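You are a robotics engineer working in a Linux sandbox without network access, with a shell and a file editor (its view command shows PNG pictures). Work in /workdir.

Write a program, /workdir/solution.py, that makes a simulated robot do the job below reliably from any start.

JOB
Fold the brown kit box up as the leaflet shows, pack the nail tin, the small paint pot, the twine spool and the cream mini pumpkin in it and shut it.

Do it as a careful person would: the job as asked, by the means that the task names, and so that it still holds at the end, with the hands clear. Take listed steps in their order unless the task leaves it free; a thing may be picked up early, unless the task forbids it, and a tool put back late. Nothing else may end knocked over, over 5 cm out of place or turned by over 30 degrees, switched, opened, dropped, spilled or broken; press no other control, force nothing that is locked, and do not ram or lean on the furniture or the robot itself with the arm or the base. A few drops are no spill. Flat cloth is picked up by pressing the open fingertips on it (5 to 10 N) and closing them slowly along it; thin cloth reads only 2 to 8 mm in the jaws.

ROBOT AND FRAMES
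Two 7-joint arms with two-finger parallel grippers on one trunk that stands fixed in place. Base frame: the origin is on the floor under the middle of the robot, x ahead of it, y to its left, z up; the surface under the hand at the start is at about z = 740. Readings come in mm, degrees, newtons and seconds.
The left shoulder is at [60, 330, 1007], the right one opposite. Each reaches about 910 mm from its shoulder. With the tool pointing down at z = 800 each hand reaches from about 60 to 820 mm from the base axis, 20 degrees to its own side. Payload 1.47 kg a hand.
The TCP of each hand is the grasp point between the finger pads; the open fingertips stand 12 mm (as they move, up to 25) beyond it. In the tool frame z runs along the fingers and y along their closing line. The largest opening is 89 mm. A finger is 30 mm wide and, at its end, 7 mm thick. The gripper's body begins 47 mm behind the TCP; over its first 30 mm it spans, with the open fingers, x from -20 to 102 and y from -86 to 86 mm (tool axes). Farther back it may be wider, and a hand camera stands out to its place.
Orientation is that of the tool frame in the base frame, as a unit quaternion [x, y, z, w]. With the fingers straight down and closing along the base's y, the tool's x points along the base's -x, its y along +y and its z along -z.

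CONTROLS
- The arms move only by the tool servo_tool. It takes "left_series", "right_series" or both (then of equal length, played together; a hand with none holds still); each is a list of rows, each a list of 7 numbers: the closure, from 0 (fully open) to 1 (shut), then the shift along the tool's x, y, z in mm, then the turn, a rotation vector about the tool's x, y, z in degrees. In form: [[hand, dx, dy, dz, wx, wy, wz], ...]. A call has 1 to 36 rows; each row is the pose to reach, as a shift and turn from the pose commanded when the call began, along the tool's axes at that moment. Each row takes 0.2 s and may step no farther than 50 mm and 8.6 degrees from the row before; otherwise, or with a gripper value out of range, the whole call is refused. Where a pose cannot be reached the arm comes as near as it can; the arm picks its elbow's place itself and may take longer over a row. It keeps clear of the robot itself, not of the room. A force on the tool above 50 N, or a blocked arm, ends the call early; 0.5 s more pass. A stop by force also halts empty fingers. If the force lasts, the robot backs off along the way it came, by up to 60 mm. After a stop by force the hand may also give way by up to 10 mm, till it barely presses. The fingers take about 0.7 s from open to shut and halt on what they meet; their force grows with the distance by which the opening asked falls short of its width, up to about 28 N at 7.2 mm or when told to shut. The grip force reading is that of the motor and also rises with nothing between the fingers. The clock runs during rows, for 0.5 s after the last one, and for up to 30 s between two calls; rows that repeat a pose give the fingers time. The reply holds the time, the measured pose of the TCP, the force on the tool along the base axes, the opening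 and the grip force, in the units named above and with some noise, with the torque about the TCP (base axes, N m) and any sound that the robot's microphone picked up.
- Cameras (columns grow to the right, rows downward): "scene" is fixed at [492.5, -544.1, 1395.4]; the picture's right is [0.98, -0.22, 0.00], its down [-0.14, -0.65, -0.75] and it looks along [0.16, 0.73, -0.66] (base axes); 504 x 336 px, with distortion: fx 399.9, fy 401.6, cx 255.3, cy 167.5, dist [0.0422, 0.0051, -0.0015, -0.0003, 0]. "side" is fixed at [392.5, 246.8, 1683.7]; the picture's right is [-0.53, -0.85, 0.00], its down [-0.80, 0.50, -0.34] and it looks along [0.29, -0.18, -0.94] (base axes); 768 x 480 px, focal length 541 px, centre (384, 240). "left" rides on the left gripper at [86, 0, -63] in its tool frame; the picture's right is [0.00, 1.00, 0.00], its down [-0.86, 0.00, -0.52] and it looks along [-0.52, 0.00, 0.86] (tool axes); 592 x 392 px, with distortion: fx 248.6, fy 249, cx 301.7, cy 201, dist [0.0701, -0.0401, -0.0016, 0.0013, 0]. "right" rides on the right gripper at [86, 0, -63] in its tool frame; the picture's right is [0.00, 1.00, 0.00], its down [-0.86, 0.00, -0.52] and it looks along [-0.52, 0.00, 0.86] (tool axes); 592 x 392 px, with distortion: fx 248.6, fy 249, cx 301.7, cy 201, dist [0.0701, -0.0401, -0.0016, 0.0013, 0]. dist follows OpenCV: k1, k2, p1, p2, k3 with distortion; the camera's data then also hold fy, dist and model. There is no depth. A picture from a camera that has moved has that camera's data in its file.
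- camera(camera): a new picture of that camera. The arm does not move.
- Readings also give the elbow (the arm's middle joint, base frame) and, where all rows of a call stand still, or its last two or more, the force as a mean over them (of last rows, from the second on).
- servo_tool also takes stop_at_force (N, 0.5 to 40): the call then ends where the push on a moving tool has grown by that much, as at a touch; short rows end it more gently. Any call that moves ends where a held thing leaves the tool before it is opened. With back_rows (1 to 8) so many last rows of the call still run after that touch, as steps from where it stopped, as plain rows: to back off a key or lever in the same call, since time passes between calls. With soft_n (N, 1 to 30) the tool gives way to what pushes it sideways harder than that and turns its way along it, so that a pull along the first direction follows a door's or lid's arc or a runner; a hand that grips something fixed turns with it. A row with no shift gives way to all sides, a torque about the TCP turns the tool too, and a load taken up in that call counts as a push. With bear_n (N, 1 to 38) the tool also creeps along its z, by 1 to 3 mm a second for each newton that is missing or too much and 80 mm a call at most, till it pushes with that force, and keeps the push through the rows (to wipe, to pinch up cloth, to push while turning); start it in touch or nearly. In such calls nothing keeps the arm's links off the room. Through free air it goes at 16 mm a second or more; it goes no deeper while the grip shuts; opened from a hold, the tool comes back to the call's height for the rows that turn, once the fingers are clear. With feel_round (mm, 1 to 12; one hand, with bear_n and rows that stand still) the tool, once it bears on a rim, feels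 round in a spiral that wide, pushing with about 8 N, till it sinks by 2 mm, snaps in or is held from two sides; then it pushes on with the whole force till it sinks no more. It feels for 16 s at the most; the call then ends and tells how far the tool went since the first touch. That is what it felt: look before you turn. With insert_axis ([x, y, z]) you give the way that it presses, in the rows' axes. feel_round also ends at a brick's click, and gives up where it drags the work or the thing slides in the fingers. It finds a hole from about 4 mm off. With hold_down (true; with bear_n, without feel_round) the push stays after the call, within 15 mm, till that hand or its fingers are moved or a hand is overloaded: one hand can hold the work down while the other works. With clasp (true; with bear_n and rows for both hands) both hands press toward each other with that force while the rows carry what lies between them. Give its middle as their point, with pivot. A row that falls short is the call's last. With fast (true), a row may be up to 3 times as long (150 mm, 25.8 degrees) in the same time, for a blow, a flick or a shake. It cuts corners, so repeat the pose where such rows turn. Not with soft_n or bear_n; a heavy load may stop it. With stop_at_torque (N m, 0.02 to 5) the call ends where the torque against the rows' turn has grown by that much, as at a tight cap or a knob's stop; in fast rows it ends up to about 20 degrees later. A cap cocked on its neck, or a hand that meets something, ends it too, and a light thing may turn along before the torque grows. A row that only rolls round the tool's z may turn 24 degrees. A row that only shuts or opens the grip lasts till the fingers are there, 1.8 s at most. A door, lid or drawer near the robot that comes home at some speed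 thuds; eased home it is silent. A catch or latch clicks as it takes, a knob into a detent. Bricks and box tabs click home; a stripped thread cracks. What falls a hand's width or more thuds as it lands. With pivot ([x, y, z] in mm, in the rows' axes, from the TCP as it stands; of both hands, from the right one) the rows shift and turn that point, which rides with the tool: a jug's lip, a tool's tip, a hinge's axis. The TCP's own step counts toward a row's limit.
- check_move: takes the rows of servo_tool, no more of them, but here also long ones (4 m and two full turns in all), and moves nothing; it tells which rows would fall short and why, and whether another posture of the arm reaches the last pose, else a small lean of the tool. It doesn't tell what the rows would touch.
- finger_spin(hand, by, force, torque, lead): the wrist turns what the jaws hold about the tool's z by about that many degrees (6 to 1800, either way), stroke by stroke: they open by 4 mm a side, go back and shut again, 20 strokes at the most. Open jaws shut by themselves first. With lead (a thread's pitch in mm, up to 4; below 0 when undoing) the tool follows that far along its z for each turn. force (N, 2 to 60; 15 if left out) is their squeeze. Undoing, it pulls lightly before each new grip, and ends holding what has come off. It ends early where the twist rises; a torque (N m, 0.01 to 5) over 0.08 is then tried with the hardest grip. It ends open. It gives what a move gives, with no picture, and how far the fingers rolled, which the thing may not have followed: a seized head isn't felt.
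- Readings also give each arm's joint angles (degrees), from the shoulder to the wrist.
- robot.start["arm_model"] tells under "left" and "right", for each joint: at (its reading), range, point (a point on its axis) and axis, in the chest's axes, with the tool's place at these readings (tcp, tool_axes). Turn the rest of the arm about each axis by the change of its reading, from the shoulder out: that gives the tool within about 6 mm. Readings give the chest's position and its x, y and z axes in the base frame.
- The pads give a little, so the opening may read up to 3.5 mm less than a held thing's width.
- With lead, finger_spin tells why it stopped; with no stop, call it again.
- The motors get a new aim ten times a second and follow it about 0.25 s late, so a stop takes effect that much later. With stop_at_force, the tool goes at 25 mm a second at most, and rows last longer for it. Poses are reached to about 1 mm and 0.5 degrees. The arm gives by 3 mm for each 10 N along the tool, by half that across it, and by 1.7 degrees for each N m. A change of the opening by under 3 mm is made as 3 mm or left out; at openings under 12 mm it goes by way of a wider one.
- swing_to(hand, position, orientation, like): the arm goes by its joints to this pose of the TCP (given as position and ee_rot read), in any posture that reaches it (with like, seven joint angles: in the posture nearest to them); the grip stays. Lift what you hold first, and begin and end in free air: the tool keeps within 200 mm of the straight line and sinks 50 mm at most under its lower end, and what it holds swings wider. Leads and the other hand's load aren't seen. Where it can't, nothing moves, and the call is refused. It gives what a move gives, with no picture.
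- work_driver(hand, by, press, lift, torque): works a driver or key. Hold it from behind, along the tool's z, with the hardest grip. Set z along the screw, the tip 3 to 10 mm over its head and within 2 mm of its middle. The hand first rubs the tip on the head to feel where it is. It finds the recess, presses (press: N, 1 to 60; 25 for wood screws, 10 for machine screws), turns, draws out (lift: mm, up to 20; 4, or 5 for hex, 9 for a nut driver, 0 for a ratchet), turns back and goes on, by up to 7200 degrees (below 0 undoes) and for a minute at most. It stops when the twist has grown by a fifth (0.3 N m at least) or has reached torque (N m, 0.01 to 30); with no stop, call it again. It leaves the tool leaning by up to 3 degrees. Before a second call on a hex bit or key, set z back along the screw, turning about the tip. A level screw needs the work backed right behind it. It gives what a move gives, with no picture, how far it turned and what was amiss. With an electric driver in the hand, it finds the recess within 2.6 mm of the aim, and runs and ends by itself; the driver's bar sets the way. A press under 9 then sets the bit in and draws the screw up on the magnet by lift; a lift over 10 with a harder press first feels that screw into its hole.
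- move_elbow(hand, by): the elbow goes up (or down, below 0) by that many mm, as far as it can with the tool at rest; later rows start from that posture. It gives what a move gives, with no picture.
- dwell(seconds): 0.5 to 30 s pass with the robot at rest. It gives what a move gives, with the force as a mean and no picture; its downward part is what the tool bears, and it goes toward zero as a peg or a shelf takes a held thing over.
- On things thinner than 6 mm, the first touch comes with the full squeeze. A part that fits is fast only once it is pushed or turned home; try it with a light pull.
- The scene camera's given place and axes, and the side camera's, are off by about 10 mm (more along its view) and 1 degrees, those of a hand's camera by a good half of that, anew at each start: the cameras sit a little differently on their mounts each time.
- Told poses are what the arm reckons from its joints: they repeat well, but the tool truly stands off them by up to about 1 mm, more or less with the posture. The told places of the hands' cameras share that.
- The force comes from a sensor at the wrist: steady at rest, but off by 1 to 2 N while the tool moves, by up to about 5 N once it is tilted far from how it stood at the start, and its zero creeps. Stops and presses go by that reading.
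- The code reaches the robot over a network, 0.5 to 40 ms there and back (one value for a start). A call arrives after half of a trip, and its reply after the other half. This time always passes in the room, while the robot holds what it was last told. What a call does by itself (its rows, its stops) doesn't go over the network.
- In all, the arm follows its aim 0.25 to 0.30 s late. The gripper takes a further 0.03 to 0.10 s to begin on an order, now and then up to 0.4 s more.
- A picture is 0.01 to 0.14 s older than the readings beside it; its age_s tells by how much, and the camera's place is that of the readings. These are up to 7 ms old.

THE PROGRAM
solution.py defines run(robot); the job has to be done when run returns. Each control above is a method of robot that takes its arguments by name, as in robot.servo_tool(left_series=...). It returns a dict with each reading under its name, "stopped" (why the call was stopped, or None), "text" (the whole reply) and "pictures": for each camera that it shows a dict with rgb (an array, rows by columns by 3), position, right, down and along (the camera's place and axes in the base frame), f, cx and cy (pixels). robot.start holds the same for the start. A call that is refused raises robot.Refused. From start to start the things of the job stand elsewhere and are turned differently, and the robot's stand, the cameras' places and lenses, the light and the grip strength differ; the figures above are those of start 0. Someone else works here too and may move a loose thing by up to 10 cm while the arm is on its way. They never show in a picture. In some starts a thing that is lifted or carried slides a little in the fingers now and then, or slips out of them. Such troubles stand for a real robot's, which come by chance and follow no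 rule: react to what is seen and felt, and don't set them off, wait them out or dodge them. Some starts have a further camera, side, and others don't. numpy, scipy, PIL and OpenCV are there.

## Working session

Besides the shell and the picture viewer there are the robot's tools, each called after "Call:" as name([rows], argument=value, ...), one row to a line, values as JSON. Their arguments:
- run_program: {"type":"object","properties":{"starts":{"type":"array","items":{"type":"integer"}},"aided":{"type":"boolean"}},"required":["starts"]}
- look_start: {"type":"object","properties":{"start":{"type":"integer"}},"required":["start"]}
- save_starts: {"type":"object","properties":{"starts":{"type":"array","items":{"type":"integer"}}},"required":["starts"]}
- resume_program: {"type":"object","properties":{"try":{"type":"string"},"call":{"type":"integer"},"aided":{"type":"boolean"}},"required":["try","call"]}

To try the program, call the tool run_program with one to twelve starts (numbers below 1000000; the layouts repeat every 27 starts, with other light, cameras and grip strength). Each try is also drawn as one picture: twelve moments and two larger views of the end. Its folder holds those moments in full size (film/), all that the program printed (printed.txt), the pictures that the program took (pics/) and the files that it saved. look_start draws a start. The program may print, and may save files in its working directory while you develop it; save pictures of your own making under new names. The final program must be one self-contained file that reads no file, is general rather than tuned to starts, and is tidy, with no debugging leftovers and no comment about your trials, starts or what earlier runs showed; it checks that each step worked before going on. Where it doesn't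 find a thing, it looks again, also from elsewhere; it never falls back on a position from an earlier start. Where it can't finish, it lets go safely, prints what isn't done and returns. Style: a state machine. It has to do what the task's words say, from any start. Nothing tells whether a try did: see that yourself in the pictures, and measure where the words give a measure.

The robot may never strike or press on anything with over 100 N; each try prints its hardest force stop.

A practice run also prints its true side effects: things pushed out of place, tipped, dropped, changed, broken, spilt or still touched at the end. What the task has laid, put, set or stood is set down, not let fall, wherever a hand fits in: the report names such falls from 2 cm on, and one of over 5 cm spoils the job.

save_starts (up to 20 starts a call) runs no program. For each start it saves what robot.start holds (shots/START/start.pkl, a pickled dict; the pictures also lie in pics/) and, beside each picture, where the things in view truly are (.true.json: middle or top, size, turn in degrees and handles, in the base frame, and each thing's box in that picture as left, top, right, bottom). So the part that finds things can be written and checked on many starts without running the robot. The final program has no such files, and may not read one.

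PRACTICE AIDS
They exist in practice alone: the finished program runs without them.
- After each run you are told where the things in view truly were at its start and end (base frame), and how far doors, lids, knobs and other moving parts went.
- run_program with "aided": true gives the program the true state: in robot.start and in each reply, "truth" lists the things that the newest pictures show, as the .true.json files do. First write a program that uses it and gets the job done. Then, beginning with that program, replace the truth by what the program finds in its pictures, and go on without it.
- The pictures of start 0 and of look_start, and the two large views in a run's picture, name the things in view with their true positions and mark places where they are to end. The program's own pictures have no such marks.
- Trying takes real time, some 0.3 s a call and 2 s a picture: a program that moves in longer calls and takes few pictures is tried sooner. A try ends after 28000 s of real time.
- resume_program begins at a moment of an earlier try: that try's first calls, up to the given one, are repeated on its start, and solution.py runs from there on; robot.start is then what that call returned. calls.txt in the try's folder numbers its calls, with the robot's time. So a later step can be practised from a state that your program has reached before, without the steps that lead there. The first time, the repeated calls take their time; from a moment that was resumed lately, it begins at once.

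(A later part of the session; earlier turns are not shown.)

```bash
cd /workdir; cat dev/b_eyes.py; cat dev/z_dev.py; cat dev/lg.sh dev/v.py dev/off.py
```

```text
# ---------------------------------------------------------------- the box's shape

SIDE_HINGE, END_HINGE, EAR_HINGE, CARD, WALL = 86.5, 81.5, 78.3, 3.0, 48.0


def both_halves(half):
    return half + [(-u, v) for u, v in half[::-1]]


def cut_blank():
    """The flat blank's panels: name -> (parent, a point on the crease, the way out from it, outline)."""
    panels = {
        "bottom": (None, (0, 0), (0, 1), both_halves([(86.5, -81.5), (86.5, 81.5)])),
        "front wall": ("bottom", (0, -81.5), (0, -1), both_halves([(87, -81.5), (87, -129.5)])),
        "wall top": ("front wall", (0, -129.5), (0, -1), both_halves([(87, -129.5), (87, -136.2)])),
        "inner wall": ("wall top", (0, -136.2), (0, -1), both_halves(
            [(83.5, -136.2), (80.5, -182), (64, -182), (62, -185), (32, -185), (30, -182)])),
        "back wall": ("bottom", (0, 81.5), (0, 1), both_halves([(85, 81.5), (85, 129.7)])),
        "lid": ("back wall", (0, 129.7), (0, 1), both_halves([(82, 129.7), (82, 282.8)])),
        "flap": ("lid", (0, 282.8), (0, 1), both_halves([(75.5, 282.8), (65.5, 323)])),
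    }
    for name, sign in (("near", -1), ("far", 1)):
        def sided(outline):
            return [(sign * u, v) for u, v in outline]

        panels[name + " side"] = ("bottom", (sign * 86.5, 0), (sign, 0),
                                  sided([(86.5, -78.3), (135, -78.3), (135, 78.3), (86.5, 78.3)]))
        for end, out, tip in (("front", -1, 138.3), ("back", 1, 133)):
            ear = [(89.5, 78.3), (132, 78.3), (132, tip - 16), (122, tip), (93, tip), (89.5, tip - 4)]
            panels[f"{name} {end} ear"] = (name + " side", (0, out * 78.3), (0, out),
                                           sided([(u, out * v) for u, v in ear]))
        panels[name + " wing"] = ("lid", (sign * 82, 0), (sign, 0), sided(
            [(82, 137), (92, 141), (101, 147), (111, 162), (122, 181), (122, 263), (82, 276)]))
    return panels


PANELS = cut_blank()


def rim_points(outline, spacing=5.0):
    """Points along an outline, halfway through the card, and the outline's direction at each."""
    points, directions = [], []
    corners = np.column_stack([outline, np.full(len(outline), CARD / 2)])
    for first, last in zip(corners, np.roll(corners, -1, axis=0)):
        count = max(int(np.linalg.norm(last - first) / spacing), 1)
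        for part in (np.arange(count) + 0.5) / count:
            points.append(first + part * (last - first))
            directions.append(unit(last - first))
    return np.array(points), np.array(directions)


RIMS = {name: rim_points(panel[3]) for name, panel in PANELS.items()}


def fold_up(frame, angles):
    """Where the panels are at these angles: name -> (matrix, shift), from the flat blank to the base frame."""
    placed = {None: (frame.axes, frame.origin)}
    for name, (parent, crease, out, _) in PANELS.items():
        matrix, shift = placed[parent]
        fold, pivot = turn((out[1], -out[0], 0), angles.get(name, 0)), np.array([*crease, CARD / 2])
        placed[name] = (matrix @ fold, shift + matrix @ (pivot - fold @ pivot))
    del placed[None]
    return placed


# ---------------------------------------------------------------- pictures

class View:
    """A picture, where it was taken from, and how its camera sits wrong on its mount."""

    def __init__(self, camera, picture, error, balance):
        self.camera, self.error = camera, error
        self.position = np.array(picture["position"], float)
        self.axes = np.column_stack([picture[axis] for axis in ("right", "down", "along")])
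        self.focal = np.array([picture["f"], picture.get("fy", picture["f"])])
        self.centre = np.array([picture["cx"], picture["cy"]])
        self.distortion = np.array(picture.get("dist", np.zeros(5)), float)
        self.rgb = cv2.GaussianBlur(picture["rgb"].astype(np.float32), (0, 0), 0.7) * np.float32(balance)

    def place(self, error=None):
        error = self.error if error is None else error
        return self.position + self.axes @ error[:3], self.axes @ Rotation.from_rotvec(error[3:], degrees=True).as_matrix()

    def project(self, points, error=None):
        position, axes = self.place(error)
        local = (np.asarray(points, float) - position) @ axes
        x, y = np.moveaxis(np.clip(local[..., :2] / np.maximum(local[..., 2:], 1), -1.7, 1.7), -1, 0)
        k1, k2, p1, p2, k3 = self.distortion
        r = np.minimum(x * x + y * y, 2.4)
        gain = 1 + r * (k1 + r * (k2 + r * k3))
        bent = [x * gain + 2 * p1 * x * y + p2 * (r + 2 * x * x), y * gain + p1 * (r + 2 * y * y) + 2 * p2 * x * y]
        return np.stack(bent, axis=-1) * self.focal + self.centre

    def on_level(self, pixels, height):
        """The points at this height over the table that these pixels show."""
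        position, axes = self.place()
        flat = cv2.undistortPoints(((pixels - self.centre) / self.focal).reshape(-1, 1, 2), np.eye(3), self.distortion)
        rays = np.column_stack([flat.reshape(-1, 2), np.ones(len(pixels))]) @ axes.T
        return position + rays * (TABLE + height - position[2]) / np.minimum(rays[:, 2:], -0.01)

    def shows(self, pixels, margin=3):
        return np.all((pixels > margin) & (pixels < np.array(self.rgb.shape[1::-1]) - 1 - margin), axis=-1)

    def colours(self, pixels):
        return cv2.remap(self.rgb, pixels.astype(np.float32), None, cv2.INTER_LINEAR)

    def silhouette(self, placed):
        mask = np.zeros(self.rgb.shape[:2], np.uint8)
        for name, (matrix, shift) in placed.items():
            for face in (-CARD / 2, CARD / 2):
                pixels = self.project((RIMS[name][0] + face * Z) @ matrix.T + shift)
                cv2.fillPoly(mask, [np.round(8 * pixels).astype(np.int32)], 1, shift=3)
        return mask


def greenness(rgb):
    return (rgb[..., 1] - rgb[..., 0]) / (rgb[..., 1] + 10)


def warmth(rgb):
    return (rgb[..., 0] - rgb[..., 2]) / (rgb[..., 1] + 10)


def is_table(rgb):
    return (greenness(rgb) > 0.05) & (rgb[..., 1] > 45) & (warmth(rgb) < 0.14)


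def is_card(rgb):
    return (warmth(rgb) > 0.17) & (greenness(rgb) < 0.05) & (rgb[..., 0] > 70)


def table_grid(step, height=0.0, near=330, far=1000, right=-520, left=640):
    x, y = np.meshgrid(np.arange(near, far, step), np.arange(right, left, step), indexing="ij")
    return np.stack([x, y, np.full(x.shape, TABLE + height)], axis=-1).astype(float)


class Eyes:
    """Takes pictures and fits the box's model to them."""

    def __init__(self, robot):
        self.robot = robot
        self.cameras = list(robot.start["pictures"])
        self.errors = {camera: np.zeros(6) for camera in self.cameras}
        self.balance = {}
        self.edge = None

    def view(self, camera, picture=None):
        picture = picture or self.robot.camera(camera=camera)["pictures"][camera]
        if camera not in self.balance:
            raw = View(camera, picture, self.errors[camera], 1)
            pixels = raw.project(table_grid(12, 0, 460, 860, -230, 370))
            rgb = raw.colours(pixels)[raw.shows(pixels)]
            rgb = rgb[(rgb[:, 1] > 60) & (rgb[:, 1] < 245) & (rgb[:, 1] > 1.03 * rgb[:, 2])]
            if len(rgb) < 150:
                return raw
            table = np.median(rgb[greenness(rgb) > np.percentile(greenness(rgb), 80) - 0.03], axis=0)
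            self.balance[camera] = np.array([0.89, 1, 0.87]) * table[1] / table
        return View(camera, picture, self.errors[camera], self.balance[camera])

    def rough_blank(self, views, step=4):
        """Slides the blank's shape over a map of the table. The result is good to a centimetre or two."""
        grid = table_grid(step, CARD, 150, 1050, -600, 750)
        green, card, count = np.zeros((3, *grid.shape[:2]), np.float32)
        for view in views:
            pixels = view.project(grid)
            rgb = view.colours(pixels)
            green, card = green + is_table(rgb), card + is_card(rgb)
        evidence = (card - green) / np.maximum(card + green, 1)
        evidence[grid[..., 0] < 400] = 0
        best, half = (-np.inf,), 280 // step
        for heading in range(-60, 61, 4):
            for mirror in (1, -1):
                frame = Frame(0, 0, heading, mirror)
                shape = np.zeros((2 * half + 1,) * 2, np.uint8)
                for points, _ in RIMS.values():
                    cv2.fillPoly(shape, [np.round(frame.to_base(points - 69 * V)[:, 1::-1] / step + half).astype(np.int32)], 1)
                ring = cv2.dilate(shape, np.ones((11, 11), np.uint8)) - shape
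                weights = np.float32(shape / shape.sum() - ring / ring.sum())
                score = cv2.filter2D(evidence, -1, weights, borderType=cv2.BORDER_CONSTANT)
                peak = np.unravel_index(score.argmax(), score.shape)
                if score[peak] > best[0]:
                    best = (score[peak], Frame(*(grid[peak] - 69 * frame.axes[:, 1])[:2], heading, mirror))
        return best[1] if best[0] > 0.7 else None

    def outline(self, view, placed, reach):
        """Looks for the card's outline near where the model puts it, up to `reach` mm away.

        Gives a list of (panel, points on the flat blank, outward normals, pixels found, mm per pixel), and how
        many points were looked for on each panel.
        """
        mask, matches, sought = view.silhouette(placed), [], {}
        for name, (matrix, shift) in placed.items():
            flat, directions = RIMS[name]
            points = flat @ matrix.T + shift
            pixels = view.project(points)
            along = view.project(points + directions @ matrix.T) - pixels
            normals = along[:, ::-1] * [1, -1] / (np.linalg.norm(along, axis=1, keepdims=True) + 1e-9)
            scale = (points - view.position) @ view.axes[:, 2] / view.focal[0]

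            def covered(distance):
                spots = pixels + normals * (distance * (1.5 + 2.5 / scale))[:, None]
                return cv2.remap(mask, spots[None].astype(np.float32), None, cv2.INTER_NEAREST)[0] > 0

            ahead, behind = covered(1), covered(-1)
            keep = (ahead != behind) & ~np.where(ahead, covered(-2.2), covered(2.2)) & view.shows(pixels, 6) & (scale > 0.2)
            normals = normals * np.where(ahead, -1, 1)[:, None]
            face = np.sign(np.sum((view.project(points + matrix[:, 2]) - pixels) * normals, axis=1))
            flat = flat + CARD / 2 * face[:, None] * Z
            flat, normals, scale = flat[keep], normals[keep], scale[keep]
            if not keep.any():
                continue
            pixels = view.project(flat @ matrix.T + shift)
            span = int(2 * max(reach / np.median(scale), 2.5)) + 5
            offsets = np.arange(-span, span + 1) / 2
            rgb = view.colours(pixels[:, None] + offsets[:, None] * normals[:, None])
            over_floor = view.on_level(pixels + 3 * normals, 0)[:, :1] < (self.edge.origin[0] if self.edge else 0)
            tan = rgb[..., 0] - rgb[..., 2] + 0.5 * over_floor * rgb[..., 0]
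            drop = tan[:, :-4] - tan[:, 4:]
            valid = is_card(rgb[:, :-8]) & (rgb[:, 8:, 1] > 45) & (over_floor | is_table(rgb[:, 8:]))
            merit = drop[:, 2:-2] * valid * np.exp(-(offsets[4:-4] / span * 2) ** 2 / 2)
            rows, peak = np.arange(len(flat)), merit.argmax(axis=1) + 2
            before, at, after = (drop[rows, peak + shift] for shift in (-1, 0, 1))
            found = offsets[peak + 2] + np.clip((before - after) / np.minimum(before - 2 * at + after, -1e-3), -1, 1) / 4
            good = merit.max(axis=1) > 12
            sought[name] = len(flat)
            matches.append((name, flat[good], normals[good], (pixels + found[:, None] * normals)[good], scale[good]))
        return matches, sought

    def fit(self, views, frame, angles, creases=(), calibrate=(), reaches=(14, 7, 4)):
        """Moves the box, the named creases and the named cameras' mounts till the model's outline meets the pictures.

        Gives the frame, the angles, and for each view the share of the outline that was met.
        """
        def unpack(x):
            moved = Frame(*(frame.origin[:2] + x[:2]), frame.heading + x[2], frame.mirror)
            folded = {**angles, **{name: angles.get(name, 0) + by for name, by in zip(creases, x[3:])}}
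            return moved, folded, dict(zip(calibrate, x[3 + len(creases):].reshape(-1, 6)))

        def misses(x):
            moved, folded, errors = unpack(x)
            placed, gaps = fold_up(moved, folded), []
            for view, (matches, _) in zip(views, outlines):
                points = [flat @ placed[name][0].T + placed[name][1] for name, flat, *_ in matches]
                normals, pixels = (np.concatenate([match[k] for match in matches] + [np.zeros((0, 2))]) for k in (2, 3))
                seen = view.project(np.concatenate(points + [np.zeros((0, 3))]), errors.get(view.camera))
                gaps.append(np.sum((seen - pixels) * normals, axis=1))
            return gaps

        x = np.concatenate([np.zeros(3 + len(creases)), *[self.errors[camera] for camera in calibrate]])
        slack = np.array([60, 60, 20] + [40] * len(creases) + [6, 6, 8, 0.7, 0.7, 0.7] * len(calibrate))
        for reach in reaches:
            outlines = [self.outline(view, fold_up(*unpack(x)[:2]), reach) for view in views]
            x = least_squares(lambda x: np.concatenate([*misses(x), x / slack]), x, loss="cauchy",
                              f_scale=max(reach / 6, 0.7), x_scale=slack, max_nfev=12, diff_step=None).x
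            for camera, error in unpack(x)[2].items():
                self.errors[camera][:] = error
        met = [np.sum(np.abs(gaps) < 1.3) / max(sum(sought.values()), 1) for gaps, (_, sought) in zip(misses(x), outlines)]
        return *unpack(x)[:2], met

    def find_edge(self, views):
        """The table's near edge, as a frame on it with its first axis pointing in over the table."""
        points = []
        for view in views:
            grid = table_grid(1, 0, 340, 500, -220, 380)[:, ::6]
            pixels = view.project(grid)
            rgb, shown = view.colours(pixels), view.shows(pixels)
            green = cv2.blur(greenness(rgb), (1, 3))
            rise = (green[6:] - green[:-6]) * (is_table(rgb[6:]) & ~is_card(rgb[:-6]) | is_table(rgb[6:]) & (rgb[:-6, :, 1] < 0.85 * rgb[6:, :, 1]))
            rise *= shown[6:] & shown[:-6] & (rgb[:-6, :, 1] > 45)
            for column in np.flatnonzero(rise.max(axis=0) > 0.08):
                peak = rise[:, column].argmax()
                near = slice(max(peak - 4, 0), peak + 5)
                weights = np.maximum(rise[near, column] - rise[peak, column] / 2, 0)
                points.append(np.average(grid[3:-3][near, column, :2], axis=0, weights=weights))
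        if len(points) < 30:
            return None
        x, y = np.array(points).T
        start = x[np.argmax((np.abs(x - x[:, None]) < 4).sum(axis=1))]
        at, slope = least_squares(lambda line: line[0] + line[1] * y - x, [start, 0], loss="cauchy").x
        return Frame(at, 0, -np.degrees(np.arctan(slope)))

# ---------------------------------------------------------------- dev harness
import pickle, sys
np.set_printoptions(precision=1, suppress=True, linewidth=200)
SHORT={'near side':'sN','far side':'sF','near front ear':'feN','far front ear':'feF','near back ear':'beN','far back ear':'beF','front wall':'front','wall top':'top','inner wall':'inner','back wall':'back','lid':'lid','near wing':'wN','far wing':'wF','flap':'flap'}
_print=print
def print(*a,**k):
    with open('log.txt','a') as f: _print(*a,file=f)
def trial(robot,names,truth=True,restore=None):
    j=Job(Spy(robot)); d=Dev(j,truth=truth)
    if restore: d.restore(restore)
    try:
        for n in names.split(): getattr(j,n)()
    except Exception as e:
        import traceback; print('!! FAILED',' '.join(f'{f.name}:{f.lineno}' for f in traceback.extract_tb(e.__traceback__)[1:]),repr(e)[:200])
        _print('failed',repr(e)[:100])
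    return j
class Spy:
    """robot proxy: keeps the truth and the pictures"""
    def __init__(s,robot): s.r=robot; s.start=robot.start; s.Refused=robot.Refused; s.th={}; s.pics=[]; s.t=0; s.n=0; s.take(robot.start); s.dev=None
    def take(s,rep):
        s.t=rep.get('time',s.t); t=rep.get('truth')
        if t:
            if isinstance(t,dict): t=t.get('things',t)
            for x in t: s.th[x['name'].replace('brown kit box','').strip() or 'box']=dict(x,seen=s.t)
        for c,p in (rep.get('pictures') or {}).items(): s.pics.append((c,p))
    def __getattr__(s,name):
        def call(**kw):
            s.n+=1
            try: rep=getattr(s.r,name)(**kw)
            except s.Refused as e: print('!! refused',name,str(e)[:200]); raise
            s.take(rep)
            ex=[l[:200] for l in rep['text'].split('\n') if name!='camera' and not l.startswith(('left_','right_','time','chest')) and 'joints allow' not in l and 'stops so far' not in l and 'as was asked' not in l]
            f=sys._getframe(1)
            while f.f_code.co_name in ('move_both','move','jaws','wait','swing','travel'): f=f.f_back
            if ex: print(f'!! {s.t:.0f} {f.f_code.co_name}:{f.f_lineno}',' / '.join(ex))
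            if name!='camera' and s.dev and s.dev.job.box:
                s.dev.job.arms.reading=rep
                open('moves.txt','a').write(f'{s.n} {f.f_code.co_name}:{f.f_lineno} {name[:5]} '+s.dev.state()+'\n')
            return rep
        return call
class Dev:
    def __init__(s,job,truth=False):
        s.job=job; s.spy=job.robot; s.spy.dev=s; job.dev=s; s.k=0; s.use=truth; s.prior=None; s.aided=bool(s.spy.th); s.snaps=True
        for h in HANDS:
            if job.arms.aim[h].width<2.5: job.arms.aim[h].width=0.
    def true(s):
        th=s.spy.th; b=th['box']; yaw=b['yaw']; m=1 if cosd(yaw)>0 else -1
        f=Frame(b['centre'][0],b['centre'][1],(yaw if m>0 else yaw%360-180),m); ang={}; fresh=[]
        for n,x in th.items():
            if 'now' in x:
                n=n.replace('lid wing','wing').replace('lid flap','flap').replace('left','near' if m>0 else 'far').replace('right','far' if m>0 else 'near')
                if n in SHORT:
                    ang[n]=x['now']
                    if x['seen']>s.spy.t-.3: fresh.append(n)
        return f,ang,fresh
    def line(s):
        f,ang,fresh=s.true(); B=s.job.box
        return f"d{B.from_base(f.origin)[:2]} {f.heading-B.heading:.1f} t{s.spy.th['box'].get('tilt','')} "+' '.join(f"{SHORT[n]}={ang[n]:.0f}" for n in SHORT if n in fresh and abs(ang[n])>.5)
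    def angles(s,tag,*cams):
        if not (s.aided and s.snaps): return
        for c in cams or ('side' if 'side' in s.job.eyes.cameras else 'scene',): s.spy.camera(camera=c)
        print(f'  {s.spy.t:.0f}s #{s.spy.n} {tag}:',s.line())
    def before(s,creases): s.prior=(vars(s.job.box).copy(),dict(s.job.angles),creases)
    def compare(s,tag,met):
        j=s.job; s.k+=1
        cr=s.prior[2] if s.prior else ()
        print(f'{s.spy.t:.0f}s #{s.spy.n} {tag}{s.k} {j.box.origin[:2]} {j.box.heading:.1f} met{np.round(np.array(met)*100).astype(int)}',' '.join(f'{SHORT[n]}={j.angles[n]:.0f}' for n in cr),'| '+s.line() if s.aided else '', f'edge {j.eyes.edge.origin[0]:.1f} {j.eyes.edge.heading:.2f}' if tag=='survey' else '')
        T=s.true() if s.aided else None
        pickle.dump(dict(tag=tag,call=s.spy.n,pics=s.spy.pics[-(8 if tag=='survey' else 2+len(j.fixed_cameras)):],prior=s.prior,errors=j.eyes.errors,balance=j.eyes.balance,edge=vars(j.eyes.edge),box=vars(j.box),angles=j.angles,fixed=j.fixed_cameras,true=T and (vars(T[0]),T[1]),th=s.spy.th),open(f'look{s.k:02d}.pkl','wb'))
        if s.use and s.aided and tag!='survey':
            f,ang,_=T
            if np.linalg.norm(f.origin-j.box.origin)>3 or abs(f.heading-j.box.heading)>1.5: j.box=f; print('  (truth used)')
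            for n in cr:
                if n in ang and abs(ang[n]-j.angles[n])>4: j.angles[n]=ang[n]
    def items(s):
        s.spy.camera(camera='scene')
        ts=[s.spy.th[n] for n in ('cream mini pumpkin','twine spool','nail tin','small paint pot')]
        ts.sort(key=lambda t:-np.hypot(t['centre'][0]-60,abs(t['centre'][1])-330))
        return [(np.array(t['centre'][:2]),t['size'][0],t['size'][2]) for t in ts]
    def state(s):
        a=s.job.arms; B=s.job.box; o=f"{a.reading['time']:.1f}"
        for n,h in (('F',s.job.front_hand),('L',s.job.lid_hand)):
            m=a.measured(h); o+=f" |{n} {B.from_base(m.position+m.axes[:,2]*fingertip(m.width))} F{a.force(h)@B.axes} w{m.width:.1f}"
        return o
    def restore(s,path):
        d=pickle.loads(path); j=s.job
        def fr(v): return Frame(*v['origin'][:2],v['heading'],v['mirror'])
        j.box=fr(d['box']); j.angles=d['angles']; j.eyes.errors=d['errors']; j.eyes.balance=d['balance']; j.eyes.edge=fr(d['edge']); j.fixed_cameras=d['fixed']; j.eyes.cameras=list(d['errors'])
#!/bin/bash
# lg.sh RUN [grep pattern] [starts]
for d in /workdir/runs/$1_start${3:-*}; do echo "== ${d##*_}"; grep -E "${2:-.}" $d/log.txt | sed -E 's/the force on the tool passed its limit at//; s/\(the readings.*//; s/ (fe|be)[NF]=-?[12]\b//g; s/ (top|inner|back|lid)=-?1\b//g; s/ t0//; s/  +/ /g' | cut -c1-175; done
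import cv2,glob,sys,numpy as np
# v.py pattern scale [ncols]: newest run's pictures matching pattern
run=sorted(glob.glob('/workdir/runs/*'))[-1] if len(sys.argv)<5 else glob.glob('/workdir/runs/'+sys.argv[4]+'*')[0]
fs=sorted(sum([glob.glob(f'{run}/pics/*{p}.png') for p in sys.argv[1].split(',')],[])); k=float(sys.argv[2]); n=int(sys.argv[3]) if len(sys.argv)>3 else 2
ims=[cv2.resize(cv2.imread(f),(int(592*k),int(392*k)),interpolation=cv2.INTER_CUBIC) for f in fs]
for im,f in zip(ims,fs): cv2.putText(im,f.split('/')[-1],(5,18),0,.6,(0,0,255),2)
ims+=[ims[0]*0]*(-len(ims)%n)
cv2.imwrite('/workdir/pics/a.png',np.vstack([np.hstack(ims[i:i+n]) for i in range(0,len(ims),n)])); print(run,[f.split('/')[-1] for f in fs])
import sys; sys.path.insert(0,'/workdir/dev')
import pickle,json,glob,time
exec(open('/workdir/dev/a_base.py').read()); exec(open('/workdir/dev/b_eyes.py').read())
np.set_printoptions(precision=1,suppress=True,linewidth=200)
def truth(s):
    th={}
    for f in glob.glob(f'/workdir/shots/{s}/pics/*.true.json'):
        for t in json.load(open(f))['things']: th[t['name'].replace('brown kit box','').strip() or 'box']=t
    return th
def start(s): return pickle.load(open(f'/workdir/shots/{s}/start.pkl','rb'))
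class Fake:
    def __init__(s,st): s.start=st
def tframe(b):
    yaw=b['yaw']; m=1 if cosd(yaw)>0 else -1
    return Frame(b['centre'][0],b['centre'][1],(yaw if m>0 else yaw%360-180),m)
def draw(e,v,f,ang,k=2,reach=5):
    im=cv2.resize(v.rgb.clip(0,255).astype(np.uint8)[...,::-1],None,fx=k,fy=k,interpolation=cv2.INTER_CUBIC).copy()
    pl=fold_up(f,ang)
    for n,(M,t) in pl.items():
        for p in v.project(RIMS[n][0]@M.T+t): cv2.circle(im,tuple(((p+.5)*k).astype(int)),1,(255,0,0),-1)
    for m in e.outline(v,pl,reach)[0]:
        for p in m[3]: cv2.circle(im,tuple(((p+.5)*k).astype(int)),1,(0,0,255),-1)
    return im
```

```bash
cd /workdir; ls runs | tail -20; for s in 4 8 12 19; do echo == $s; tail -22 runs/056_start$s/log.txt | cut -c1-330; done
```

```text
042_start15
043_start15
044_start15
045_start15
046_start15
047_start15
048_start15
049_start15
050_start15
051_start15
052_start15
053_start15
054_start15
055_start12
055_start4
055_start8
056_start12
056_start19
056_start4
056_start8
== 4
16s #8 survey1 [588.1 112.8] -3.9 met[95 96 93 80 98 89 77 61]  | d[-0.   0.9] -1.1 t0  edge 396.2 0.67
32s #22 look2 [489.   68.8] 0.4 met[37 46 73 64]  | d[-0.  -0.2] -0.4 t0  
  46s #29 near side: d[ 3.  -0.1] -1.4 t0 sN=134
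59s #38 look3 [490.7  68.7] 0.0 met[75 68 72 70] sN=78 | d[-0.7 -0.3] -1.0 t0 feN=-1 beN=-1 
  82s #51 far side: d[3.6 0.3] 0.3 t0 sN=77 sF=136 feN=-1 feF=-1 beN=-1 beF=-1
94s #61 look4 [444.7  71.6] 1.2 met[59 47 69 62] sN=78 sF=76 | d[-0.7  0.6] -0.2 t0 sF=76 feN=-1 feF=-1 beF=-1 
  113s #74 ear: d[-0.7 -0.4] -0.2 t0 sN=89 sF=76 feN=135 beN=-1 beF=-1
  131s #84 ear: d[-0.7  0.6] -0.2 t0 sN=78 sF=87 feN=69 feF=135 beN=-1 beF=-1
140s #93 look5 [444.1  71.6] 1.5 met[58 49 67 63] sN=79 sF=76 | d[-0.2  0.6] -0.5 t0 sF=75 feN=69 feF=69 beF=-1 
  158s #104 ear: d[-0.2  0.6] -0.5 t0 sN=88 sF=75 feN=69 feF=69 beN=136 beF=-1
  176s #114 ear: d[-0.2  0.6] -0.5 t0 sN=78 sF=88 feN=69 feF=69 beN=69 beF=135
185s #123 look6 [444.4  71.4] 1.3 met[53 51 63 62] sN=79 sF=77 | d[-0.4  0.4] -0.3 t0 sF=76 feN=69 feF=69 beF=69 
  198s #131 front: d[ 0.6 -0.6] -0.3 t0 sN=70 sF=69 feN=88 feF=88 beN=69 beF=69 front=86 top=8 inner=7
208s #140 look7 [445.1  71.7] 1.3 met[47 53 58 59] sN=72 sF=70 front=47 | d[-0.  -0.3] -0.3 t0 feN=69 feF=69 beN=69 beF=69 front=45 top=1 inner=1 
218s #150 look8 [445.8  71. ] 1.4 met[48 14 57 63] sN=91 sF=92 front=38 | d[-0.8 -2.1] -0.4 t0 sN=82 sF=80 beN=64 beF=67 top=1 inner=1 
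  227s #154 roll 60: d[-1.5 68.9] -1.4 t2 sN=71 sF=70 feN=83 feF=82 beN=64 beF=67 front=72 top=3 inner=2 back=2
  229s #156 roll 90: d[-1.5 68.9] -1.4 t0 sN=71 sF=70 feN=85 feF=84 beN=64 beF=67 front=77 top=3 inner=2
  231s #158 roll 125: d[-1.5 68.9] -1.4 t0 sN=71 sF=70 feN=82 feF=81 beN=64 beF=67 front=70 top=5 inner=5
  233s #160 roll 150: d[-1.5 68.9] -1.4 t0 sN=71 sF=69 feN=80 feF=79 beN=64 beF=67 front=64 top=26 inner=15
  235s #162 roll 180: d[-1.5 68.9] -1.4 t0 sN=71 sF=69 feN=69 feF=69 beN=64 beF=67 front=34 top=73 inner=15
  236s #164 shut: d[-1.5 68.9] -1.4 t0 sN=71 sF=69 feN=69 feF=69 beN=64 beF=67 front=29 top=73 inner=14
!! FAILED roll_in:784 press:536 Trouble('nothing under the fingers to press on')
== 8
38s #22 look2 [490.2 -50. ] -1.1 met[89 31 94 70]  | d[-0.2  0. ] 0.1 t0  
48s #34 look3 [482.6 -61.5] -0.4 met[90 34 94 68]  | d[-0.6  0.5] -0.6 t0  
  64s #43 near side: d[ 1.4 -0.5] 0.4 t0 sN=136 feN=-2 beN=-2
77s #52 look4 [483.7 -61. ] -0.2 met[88 52 95 68] sN=80 | d[-0.7  0. ] -0.8 t0 feN=-1 beN=-1 
  100s #65 far side: d[3.5 0.9] -0.1 t0 sN=78 sF=136 feN=-1 feF=-1 beN=-1 beF=-1
112s #75 look5 [443.7 -61.8] 0.2 met[80 54 91 70] sN=79 sF=74 | d[-0.7  0.8] -0.2 t0 sF=75 feN=-1 feF=-1 beF=-1 
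  130s #86 ear: d[ 0.3 -1.2] -0.2 t0 sN=88 sF=75 feN=135 beN=-1 beF=-1
  148s #96 ear: d[ 0.3 -0.2] -0.2 t0 sN=79 sF=89 feN=69 feF=135 beN=-1 beF=-1
157s #105 look6 [444.1 -62.6] -0.0 met[61 48 92 67] sN=79 sF=74 | d[-1.1  0.6] 0.0 t0 sF=75 feN=69 feF=69 beF=-1 
  174s #116 ear: d[-1.1  1.6] 0.0 t0 sN=88 sF=75 feN=69 feF=69 beN=135 beF=-1
  192s #126 ear: d[-0.1  1.6] 0.0 t0 sN=79 sF=88 feN=69 feF=69 beN=69 beF=136
201s #135 look7 [444.4 -62.6] 0.5 met[73 48 91 60] sN=79 sF=75 | d[-1.4  0.6] -0.5 t0 sF=74 feN=69 feF=69 beF=69 
  214s #143 front: d[-0.4 -0.4] -0.5 t0 sN=71 sF=69 feN=88 feF=88 beN=69 beF=69 front=85 top=7 inner=6
224s #152 look8 [445.1 -63. ] 0.4 met[60 55 77 61] sN=71 sF=70 front=46 | d[-1.1  1. ] -0.4 t0 feN=69 feF=69 beN=69 beF=69 front=45 top=1 inner=1 
234s #162 look9 [446.5 -63.8] 0.2 met[28 38 74 55] sN=91 sF=81 front=39 | d[-1.5  0.8] -0.2 t0 sN=86 sF=78 feF=71 beN=70 beF=69 top=1 inner=1 
  243s #166 roll 60: d[ -2.  109.8] 0.8 t2 sN=76 sF=72 feN=74 feF=72 beN=67 beF=69 front=47 top=1 inner=1 back=2
  245s #168 roll 90: d[ -2.  129.8] 0.8 t0 sN=76 sF=72 feN=69 feF=69 beN=67 beF=69 front=39 top=1 inner=1
  248s #170 roll 125: d[ -2.9 137.8] 0.8 t0 sN=76 sF=72 feN=69 feF=69 beN=67 beF=69 front=34
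  249s #172 roll 150: d[ -2.9 137.8] 0.8 t0 sN=76 sF=72 feN=69 feF=69 beN=67 beF=69 front=34
  251s #174 roll 180: d[ -2.9 137.8] 0.8 t0 sN=76 sF=72 feN=69 feF=69 beN=67 beF=69 front=34
  252s #176 shut: d[ -2.9 137.8] 0.8 t0 sN=76 sF=72 feN=69 feF=69 beN=67 beF=69 front=34
!! FAILED roll_in:784 press:536 Trouble('nothing under the fingers to press on')
== 12
57s #38 look3 [538.7 -61.4] 2.5 met[73 68 93 75] sN=80 | d[0.4 1.4] 0.5 t0 feN=-1 beN=-1 
  80s #51 far side: d[4.4 0.4] -0.0 t0 sN=77 sF=136 feN=-1 feF=-1 beN=-1 beF=-1
91s #61 look4 [492.7 -62.7] 0.5 met[53 79 85 71] sN=79 sF=74 | d[0.3 0.7] 0.5 t0 sF=75 feN=-1 feF=-1 beF=-1 
  110s #74 ear: d[ 1.3 -0.3] -0.5 t0 sN=87 sF=75 feN=135 beN=-1 beF=-1
  127s #84 ear: d[ 0.3 -0.3] -0.5 t0 sN=78 sF=88 feN=69 feF=134 beN=-1 beF=-1
134s #93 look5 [493.1 -64.1] -0.0 met[45 73 92 65] sN=79 sF=74 | d[-0.1  2.1] 0.0 t0 sF=74 feN=69 feF=68 beF=-1 
  151s #104 ear: d[-0.1  2.1] 0.0 t0 sN=88 sF=74 feN=69 feF=68 beN=135 beF=-1
  169s #114 ear: d[-0.1  2.1] 0.0 t0 sN=78 sF=88 feN=69 feF=68 beN=69 beF=135
177s #123 look6 [493.2 -64.1] 0.4 met[55 76 86 64] sN=79 sF=74 | d[-0.2  1.1] -0.4 t0 sF=74 feN=69 feF=68 beF=69 
  190s #132 front: d[0.8 0.1] -0.4 t0 sN=71 sF=69 feN=88 feF=88 beN=69 beF=69 front=85 top=8 inner=7
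199s #141 look7 [493.8 -64. ] 0.4 met[66 72 85 66] sN=72 sF=70 front=46 | d[-0.8  1. ] -0.4 t0 feN=69 feF=68 beN=69 beF=69 front=44 top=1 inner=1 
208s #151 look8 [494.9 -65.7] 0.1 met[29 70 74 62] sN=92 sF=92 front=40 | d[-0.9  1.7] -0.1 t0 sN=90 sF=89 beN=67 beF=67 top=1 inner=1 
  218s #155 roll 60: d[-2.8 89.7] 0.9 t0 sN=74 sF=72 feN=72 feF=70 beN=65 beF=67 front=44 top=1 inner=1
  220s #157 roll 90: d[-2.8 89.7] 0.9 t0 sN=74 sF=72 feN=72 feF=70 beN=65 beF=67 front=44 top=1 inner=1
  222s #159 roll 125: d[-1.8 87.7] 0.9 t0 sN=74 sF=72 feN=69 feF=68 beN=65 beF=67 front=30 top=1 inner=1
  224s #161 roll 150: d[ 1.2 84.7] -0.1 t0 sN=74 sF=72 feN=69 feF=68 beN=65 beF=67 front=16 top=8 inner=10
  226s #163 roll 180: d[ 2.2 64.7] -0.1 t0 sN=74 sF=72 feN=69 feF=68 beN=65 beF=67 top=9 inner=74 back=-1
  227s #165 shut: d[ 1.2 59.7] -0.1 t0 sN=74 sF=72 feN=68 feF=68 beN=65 beF=67 top=9 inner=80 back=-1
  236s #173 pressed: d[ 1.2 58.7] -0.1 t0 sN=74 sF=72 feN=68 feF=68 beN=65 beF=67 inner=89 back=-1
  237s #175 clicks 0: d[ 1.2 58.7] -0.1 t0 sN=74 sF=72 feN=68 feF=68 beN=65 beF=67 inner=87 back=-1
244s #183 look9 [492.6 -72.9] -1.3 met[20  3 35 22]  | d[ 3.6 78. ] 1.3 t0 sF=72 feN=68 feF=68 beN=65 beF=67 front=12 top=1 inner=49 
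  (truth used)
== 19
32s #21 look2 [492.9  61.6] -3.8 met[72 32 85 70]  | d[0.2 0.6] -0.2 t0  
43s #34 look3 [482.5  65.2] -0.9 met[69 42 87 71]  | d[0.5 0.2] -0.1 t0  
  60s #44 near side: d[ 1.5 -0.8] -0.1 t0 sN=135 feN=-1 beN=-1
72s #53 look4 [482.9  65.2] -1.0 met[82 67 85 70] sN=78 | d[0.1 0.2] -0.0 t0 feN=-1 beN=-1 
  96s #66 far side: d[2.  0.4] 0.7 t0 sN=77 sF=135 feN=-1 feF=-1 beN=-1 beF=-1
108s #76 look5 [440.4  67.4] 0.5 met[48 51 79 68] sN=78 sF=76 | d[0.6 0.4] -0.5 t0 sF=75 feN=-1 feF=-1 beF=-1 
  126s #87 ear: d[ 0.6 -0.6] -0.5 t0 sN=88 sF=75 feN=135 beN=-1 beF=-1
  145s #97 ear: d[-0.4  0.4] 0.5 t0 sN=78 sF=88 feN=69 feF=135 beN=-1 beF=-1
154s #106 look6 [439.8  67.1] 0.8 met[59 49 82 66] sN=78 sF=76 | d[0.2 0.1] 0.2 t0 sF=75 feN=69 feF=69 beF=-1 
  171s #117 ear: d[0.1 1.1] 0.2 t0 sN=88 sF=75 feN=69 feF=69 beN=135 beF=-1
  188s #127 ear: d[0.1 1.1] 0.2 t0 sN=78 sF=88 feN=69 feF=69 beN=69 beF=135
197s #136 look7 [439.8  67.9] 0.5 met[63 49 80 62] sN=79 sF=76 | d[0.2 0.9] -0.5 t0 sF=76 feN=69 feF=69 beF=69 
  213s #147 front: d[ 0.2 -0.1] -0.5 t0 sN=71 sF=69 feN=88 feF=88 beN=69 beF=69 front=86 top=8 inner=6
222s #156 look8 [440.4  67.2] 0.5 met[56 56 78 60] sN=72 sF=70 front=47 | d[-0.4  0.2] -0.5 t0 sF=69 feN=69 feF=69 beF=69 front=45 top=1 inner=1 
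231s #166 look9 [440.6  68.7] 0.7 met[27 38 81 62] sN=90 sF=93 front=39 | d[0.4 0.7] 0.3 t1 sN=92 sF=92 beN=70 beF=69 top=1 inner=1 back=1 
  240s #170 roll 60: d[ -1.8 106.7] -1.7 t4 sN=75 sF=72 feN=74 feF=72 beN=65 beF=68 front=47 top=1 inner=1 back=3
  242s #172 roll 90: d[ -2.  122.7] -1.7 t0 sN=75 sF=72 feN=72 feF=70 beN=65 beF=68 front=45 top=1 inner=1
  245s #174 roll 125: d[ -2.  122.7] -1.7 t0 sN=75 sF=72 feN=72 feF=70 beN=65 beF=68 front=45 top=1 inner=1
  246s #176 roll 150: d[ -2.  122.7] -1.7 t0 sN=75 sF=72 feN=72 feF=70 beN=65 beF=68 front=45 top=1 inner=1
  248s #178 roll 180: d[ -3.  126.6] -0.7 t0 sN=75 sF=72 feN=70 feF=69 beN=65 beF=68 front=41 top=1 inner=1
  250s #180 shut: d[ -3.  126.6] -0.7 t0 sN=75 sF=72 feN=70 feF=69 beN=65 beF=68 front=41 top=1 inner=1
!! FAILED roll_in:784 press:536 Trouble('nothing under the fingers to press on')
```

```bash
cd /workdir; for s in 4 19; do echo == $s; grep -E "hold_sides|roll_in" runs/056_start$s/moves.txt | head -12 | cut -c1-200; done; echo; cat dev/old_c_job.txt | sed -n '/def hold_sides/,/def back_wall/p' | head -120
```

```text
== 4
141 hold_sides:743 servo 211.6 |F [  38.6 -120.9  180.9] F[0.3 0.2 0.1] w88.8 |L [  3.7  94.2 119.7] F[-0.   0.2  0.9] w88.8
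142 hold_sides:743 servo 212.5 |F [  38.6 -121.   180.8] F[0.3 0.2 0.2] w88.8 |L [  0.3  87.2 113.8] F[ 0.3 -0.1  0.3] w88.8
143 hold_sides:744 servo 213.7 |F [  38.6 -121.   180.8] F[0.1 0.2 0. ] w88.8 |L [ 0.2 87.3 61.1] F[-0.2  0.1  0.1] w88.8
144 hold_sides:745 servo 214.9 |F [  38.6 -121.   180.9] F[0.2 0.3 0.1] w88.8 |L [ 1.3 87.1 49.4] F[0.1 1.2 3.8] w88.9
145 hold_sides:746 servo 216.4 |F [  38.6 -121.   180.9] F[0.2 0.3 0.2] w88.8 |L [ 0.7 87.4 39.5] F[-0.   0.6  3.5] w63.7
146 hold_sides:747 servo 217.8 |F [  38.6 -121.   180.9] F[0.3 0.3 0.2] w88.8 |L [-1.8 87.6 28.8] F[-0.5 -0.1 -1.5] w64.0
151 roll_in:774 servo 221.6 |F [  14.8 -172.7   21.5] F[0.5 0.9 0.1] w0.0 |L [-2.5 86.4 28.5] F[0.1 0.  0.4] w63.7
152 roll_in:775 servo 223.9 |F [  14.6 -115.4   74.2] F[ 0.1  1.  -0.2] w65.7 |L [-2.5 86.5 28.5] F[-0.   0.1  0.3] w63.7
153 roll_in:777 servo 227.1 |F [ 14.4 -67.2  58.5] F[0.5 0.2 0.4] w66.0 |L [-2.5 86.4 28.5] F[-0.   0.1  0.3] w63.7
155 roll_in:777 servo 229.1 |F [ 14.3 -59.7  31.6] F[0.3 0.1 0.2] w68.6 |L [-2.5 86.5 28.5] F[-0.1  0.2  0.1] w63.7
157 roll_in:777 servo 231.3 |F [ 15.3 -64.2  25.8] F[-1.  -1.9  6.6] w45.2 |L [-2.5 86.4 28.5] F[-0.   0.1  0.2] w63.7
159 roll_in:777 servo 233.1 |F [ 16.7 -67.2  22.1] F[ 0.3 -1.1  9.2] w29.7 |L [-2.6 86.4 28.5] F[0.1 0.2 0.3] w63.7
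== 19
157 hold_sides:743 servo 225.2 |F [  38.9 -119.8  179.7] F[-0.3 -0.3 -0.3] w88.7 |L [  3.9  94.3 119.8] F[-0.3 -0.3  0.2] w88.7
158 hold_sides:743 servo 226.0 |F [  38.9 -119.7  179.7] F[-0.3 -0.1 -0.5] w88.7 |L [  0.4  87.  114.7] F[ 0.  -0.3  0. ] w88.7
159 hold_sides:744 servo 227.2 |F [  38.9 -119.8  179.8] F[-0.2 -0.1 -0.5] w88.7 |L [-0.1 87.5 61.8] F[-0.1 -0.1 -0.1] w88.7
160 hold_sides:745 servo 228.3 |F [  38.8 -119.8  179.8] F[-0.4 -0.3 -0.5] w88.7 |L [ 1.2 87.2 49.5] F[-0.4  0.8  3.5] w88.9
161 hold_sides:746 servo 229.3 |F [  38.8 -119.8  179.8] F[-0.2 -0.1 -0.5] w88.7 |L [ 1.1 87.6 38.9] F[-0.3  0.5  2.9] w63.2
162 hold_sides:747 servo 230.7 |F [  38.8 -119.8  179.8] F[-0.5 -0.  -0.3] w88.7 |L [ 0.4 86.3 34.3] F[-0.3  0.6  8.3] w65.2
167 roll_in:774 servo 233.7 |F [  14.1 -172.8   19.9] F[-0.4 -0.1 -0.2] w0.0 |L [-2.4 88.9 28.6] F[-0.2 -0.2 -0.1] w63.2
168 roll_in:775 servo 236.8 |F [  14.5 -114.4   73. ] F[-0.5 -0.1 -1. ] w65.5 |L [-2.3 88.9 28.5] F[-0.1 -0.3  0.2] w63.2
169 roll_in:777 servo 240.0 |F [ 14.7 -66.7  57. ] F[-0.4 -0.3 -0.7] w66.1 |L [-2.4 88.9 28.5] F[-0.2 -0.2  0. ] w63.2
171 roll_in:777 servo 242.0 |F [ 14.7 -58.9  30.7] F[-0.5 -0.1 -0.3] w68.8 |L [-2.3 89.  28.5] F[-0.1 -0.1  0.1] w63.2
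173 roll_in:777 servo 244.7 |F [ 14.5 -63.   20.8] F[-0.4  0.2 -0.3] w43.9 |L [-2.4 88.9 28.5] F[-0.1 -0.3 -0.1] w63.2
175 roll_in:777 servo 246.5 |F [ 15.  -67.9  14.8] F[-0.2  0.3 -0.5] w29.2 |L [-2.3 88.9 28.5] F[-0.1 -0.2  0.1] w63.2

    def hold_sides(self):
        """Lays the open fingers across both back ears and presses them down, which stands both sides upright."""
        arms, hand = self.arms, self.lid_hand
        along = leaning(V, 80)

        def on_ears(height, width):
            return self.box.pose(87 * V + (height + 15) * Z + 20 * along, along, Z, width)

        self.rise(hand)
        self.travel(hand, on_ears(CLEAR, OPEN)); self.dev.joints(hand)
        arms.move(hand, on_ears(62, OPEN)); self.dev.log('above',hand)
        arms.move(hand, on_ears(48, OPEN), pace=5); self.dev.log('touch',hand); self.dev.angles()
        arms.move(hand, on_ears(40, 72), pace=2); self.dev.log('in',hand); self.dev.angles()
        for h in (36,32,28):
            arms.move(hand, on_ears(h, 72), pace=3); self.dev.log('press',hand); self.dev.angles()
        self.dev.snap(hand); self.dev.snap('scene')

    def behind_wall(self, angle, across=0.0):
        """The pose in which the back of the shut fingers bears the front wall at this angle."""
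        pose = self.under_edge(-END_HINGE * V + across * U, -V, 102, angle, 40, U, 0, 15)
        return pose.shifted(self.box.axes @ (-7 * (V * cosd(40) + Z * sind(40))))

    def roll_pose(self, wall, roll):
        """The leading fingertip on the inner wall, rolled over by this angle; the other finger backs the front wall."""
        def direction(angle):
            return -V * cosd(angle) + Z * sind(angle)
        reach = np.interp(roll, [0, 60, 90, 120, 180], [38, 46, 42, 37, 40])
        top = min(0.85 * roll, 88)
        point = (-END_HINGE * V + Z * CARD / 2 + WALL * direction(wall) + 6.7 * direction(wall + top)
                 + reach * direction(wall + roll) + CARD / 2 * direction(wall + roll - 90))
        point = point - V * np.interp(roll, [50, 80], [7, 0])
        lean = np.interp(roll, [90, 120, 150, 170], [40, 27, 10, 0])
        backing = -END_HINGE - np.interp(roll, [100, 150], [4, 1.5])
        width = (point[1] - backing) / cosd(lean) if roll > 85 else 66
        return self.box.pose(point, leaning(-V, lean), U, width, V)

    def roll_in(self):
        arms, hand = self.arms, self.front_hand
        arms.move(hand, self.behind_wall(22).shifted(self.box.axes @ (-45 * V + 55 * Z)), self.behind_wall(22))
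        arms.move(hand, *[self.behind_wall(wall) for wall in steps(22, 80, 10)], self.roll_pose(90, 0)); self.dev.log('wall',hand); self.dev.angles()
        for a0,a1 in ((0,80),(80,112),(112,125),(125,145),(145,165),(165,180)):
            arms.move(hand, *[self.roll_pose(90, roll) for roll in steps(a0, a1, 5)]); self.dev.log(f'roll {a1}'); self.dev.angles(self.lid_hand)
        arms.jaws(hand, 0); self.dev.log('shut',hand); self.dev.angles(self.lid_hand)

    def bear(self, hand, force):
        """Presses straight down with this force and keeps pressing."""
        arms = self.arms
        down = (-Z @ arms.aim[hand].axes).tolist()
        arms.move(hand, *[arms.aim[hand]] * 5, bear_n=force, insert_axis=down, hold_down=True)

    def back_wall(self):
```

```bash
cd /workdir; ls runs/056_start19/pics | tail -32; ls runs/056_start19/film
```

```text
161_side.json
161_side.png
173_side.json
173_side.png
180_left.json
180_left.png
181_right.json
181_right.png
182_scene.json
182_scene.png
183_side.json
183_side.png
190_left.json
190_left.png
191_right.json
191_right.png
192_scene.json
192_scene.png
193_side.json
193_side.png
197_right.json
197_right.png
199_right.json
199_right.png
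202_right.json
202_right.png
204_right.json
204_right.png
206_right.json
206_right.png
208_right.json
208_right.png
00_0s.png
01_20s.png
02_38s.png
03_53s.png
04_73s.png
05_92s.png
06_117s.png
07_143s.png
08_173s.png
09_197s.png
10_231s.png
11_261s.png
```

```bash
cd /workdir; python3 - <<'E'
import cv2,numpy as np
fs=['runs/056_start19/pics/190_left.png','runs/056_start19/pics/191_right.png','runs/056_start19/pics/192_scene.png','runs/056_start19/pics/181_right.png']
ims=[cv2.resize(cv2.imread(f),(740,490),interpolation=cv2.INTER_CUBIC) for f in fs]
cv2.imwrite('pics/a.png',np.vstack([np.hstack(ims[:2]),np.hstack(ims[2:])]))
E
```

```text
(no output)
```

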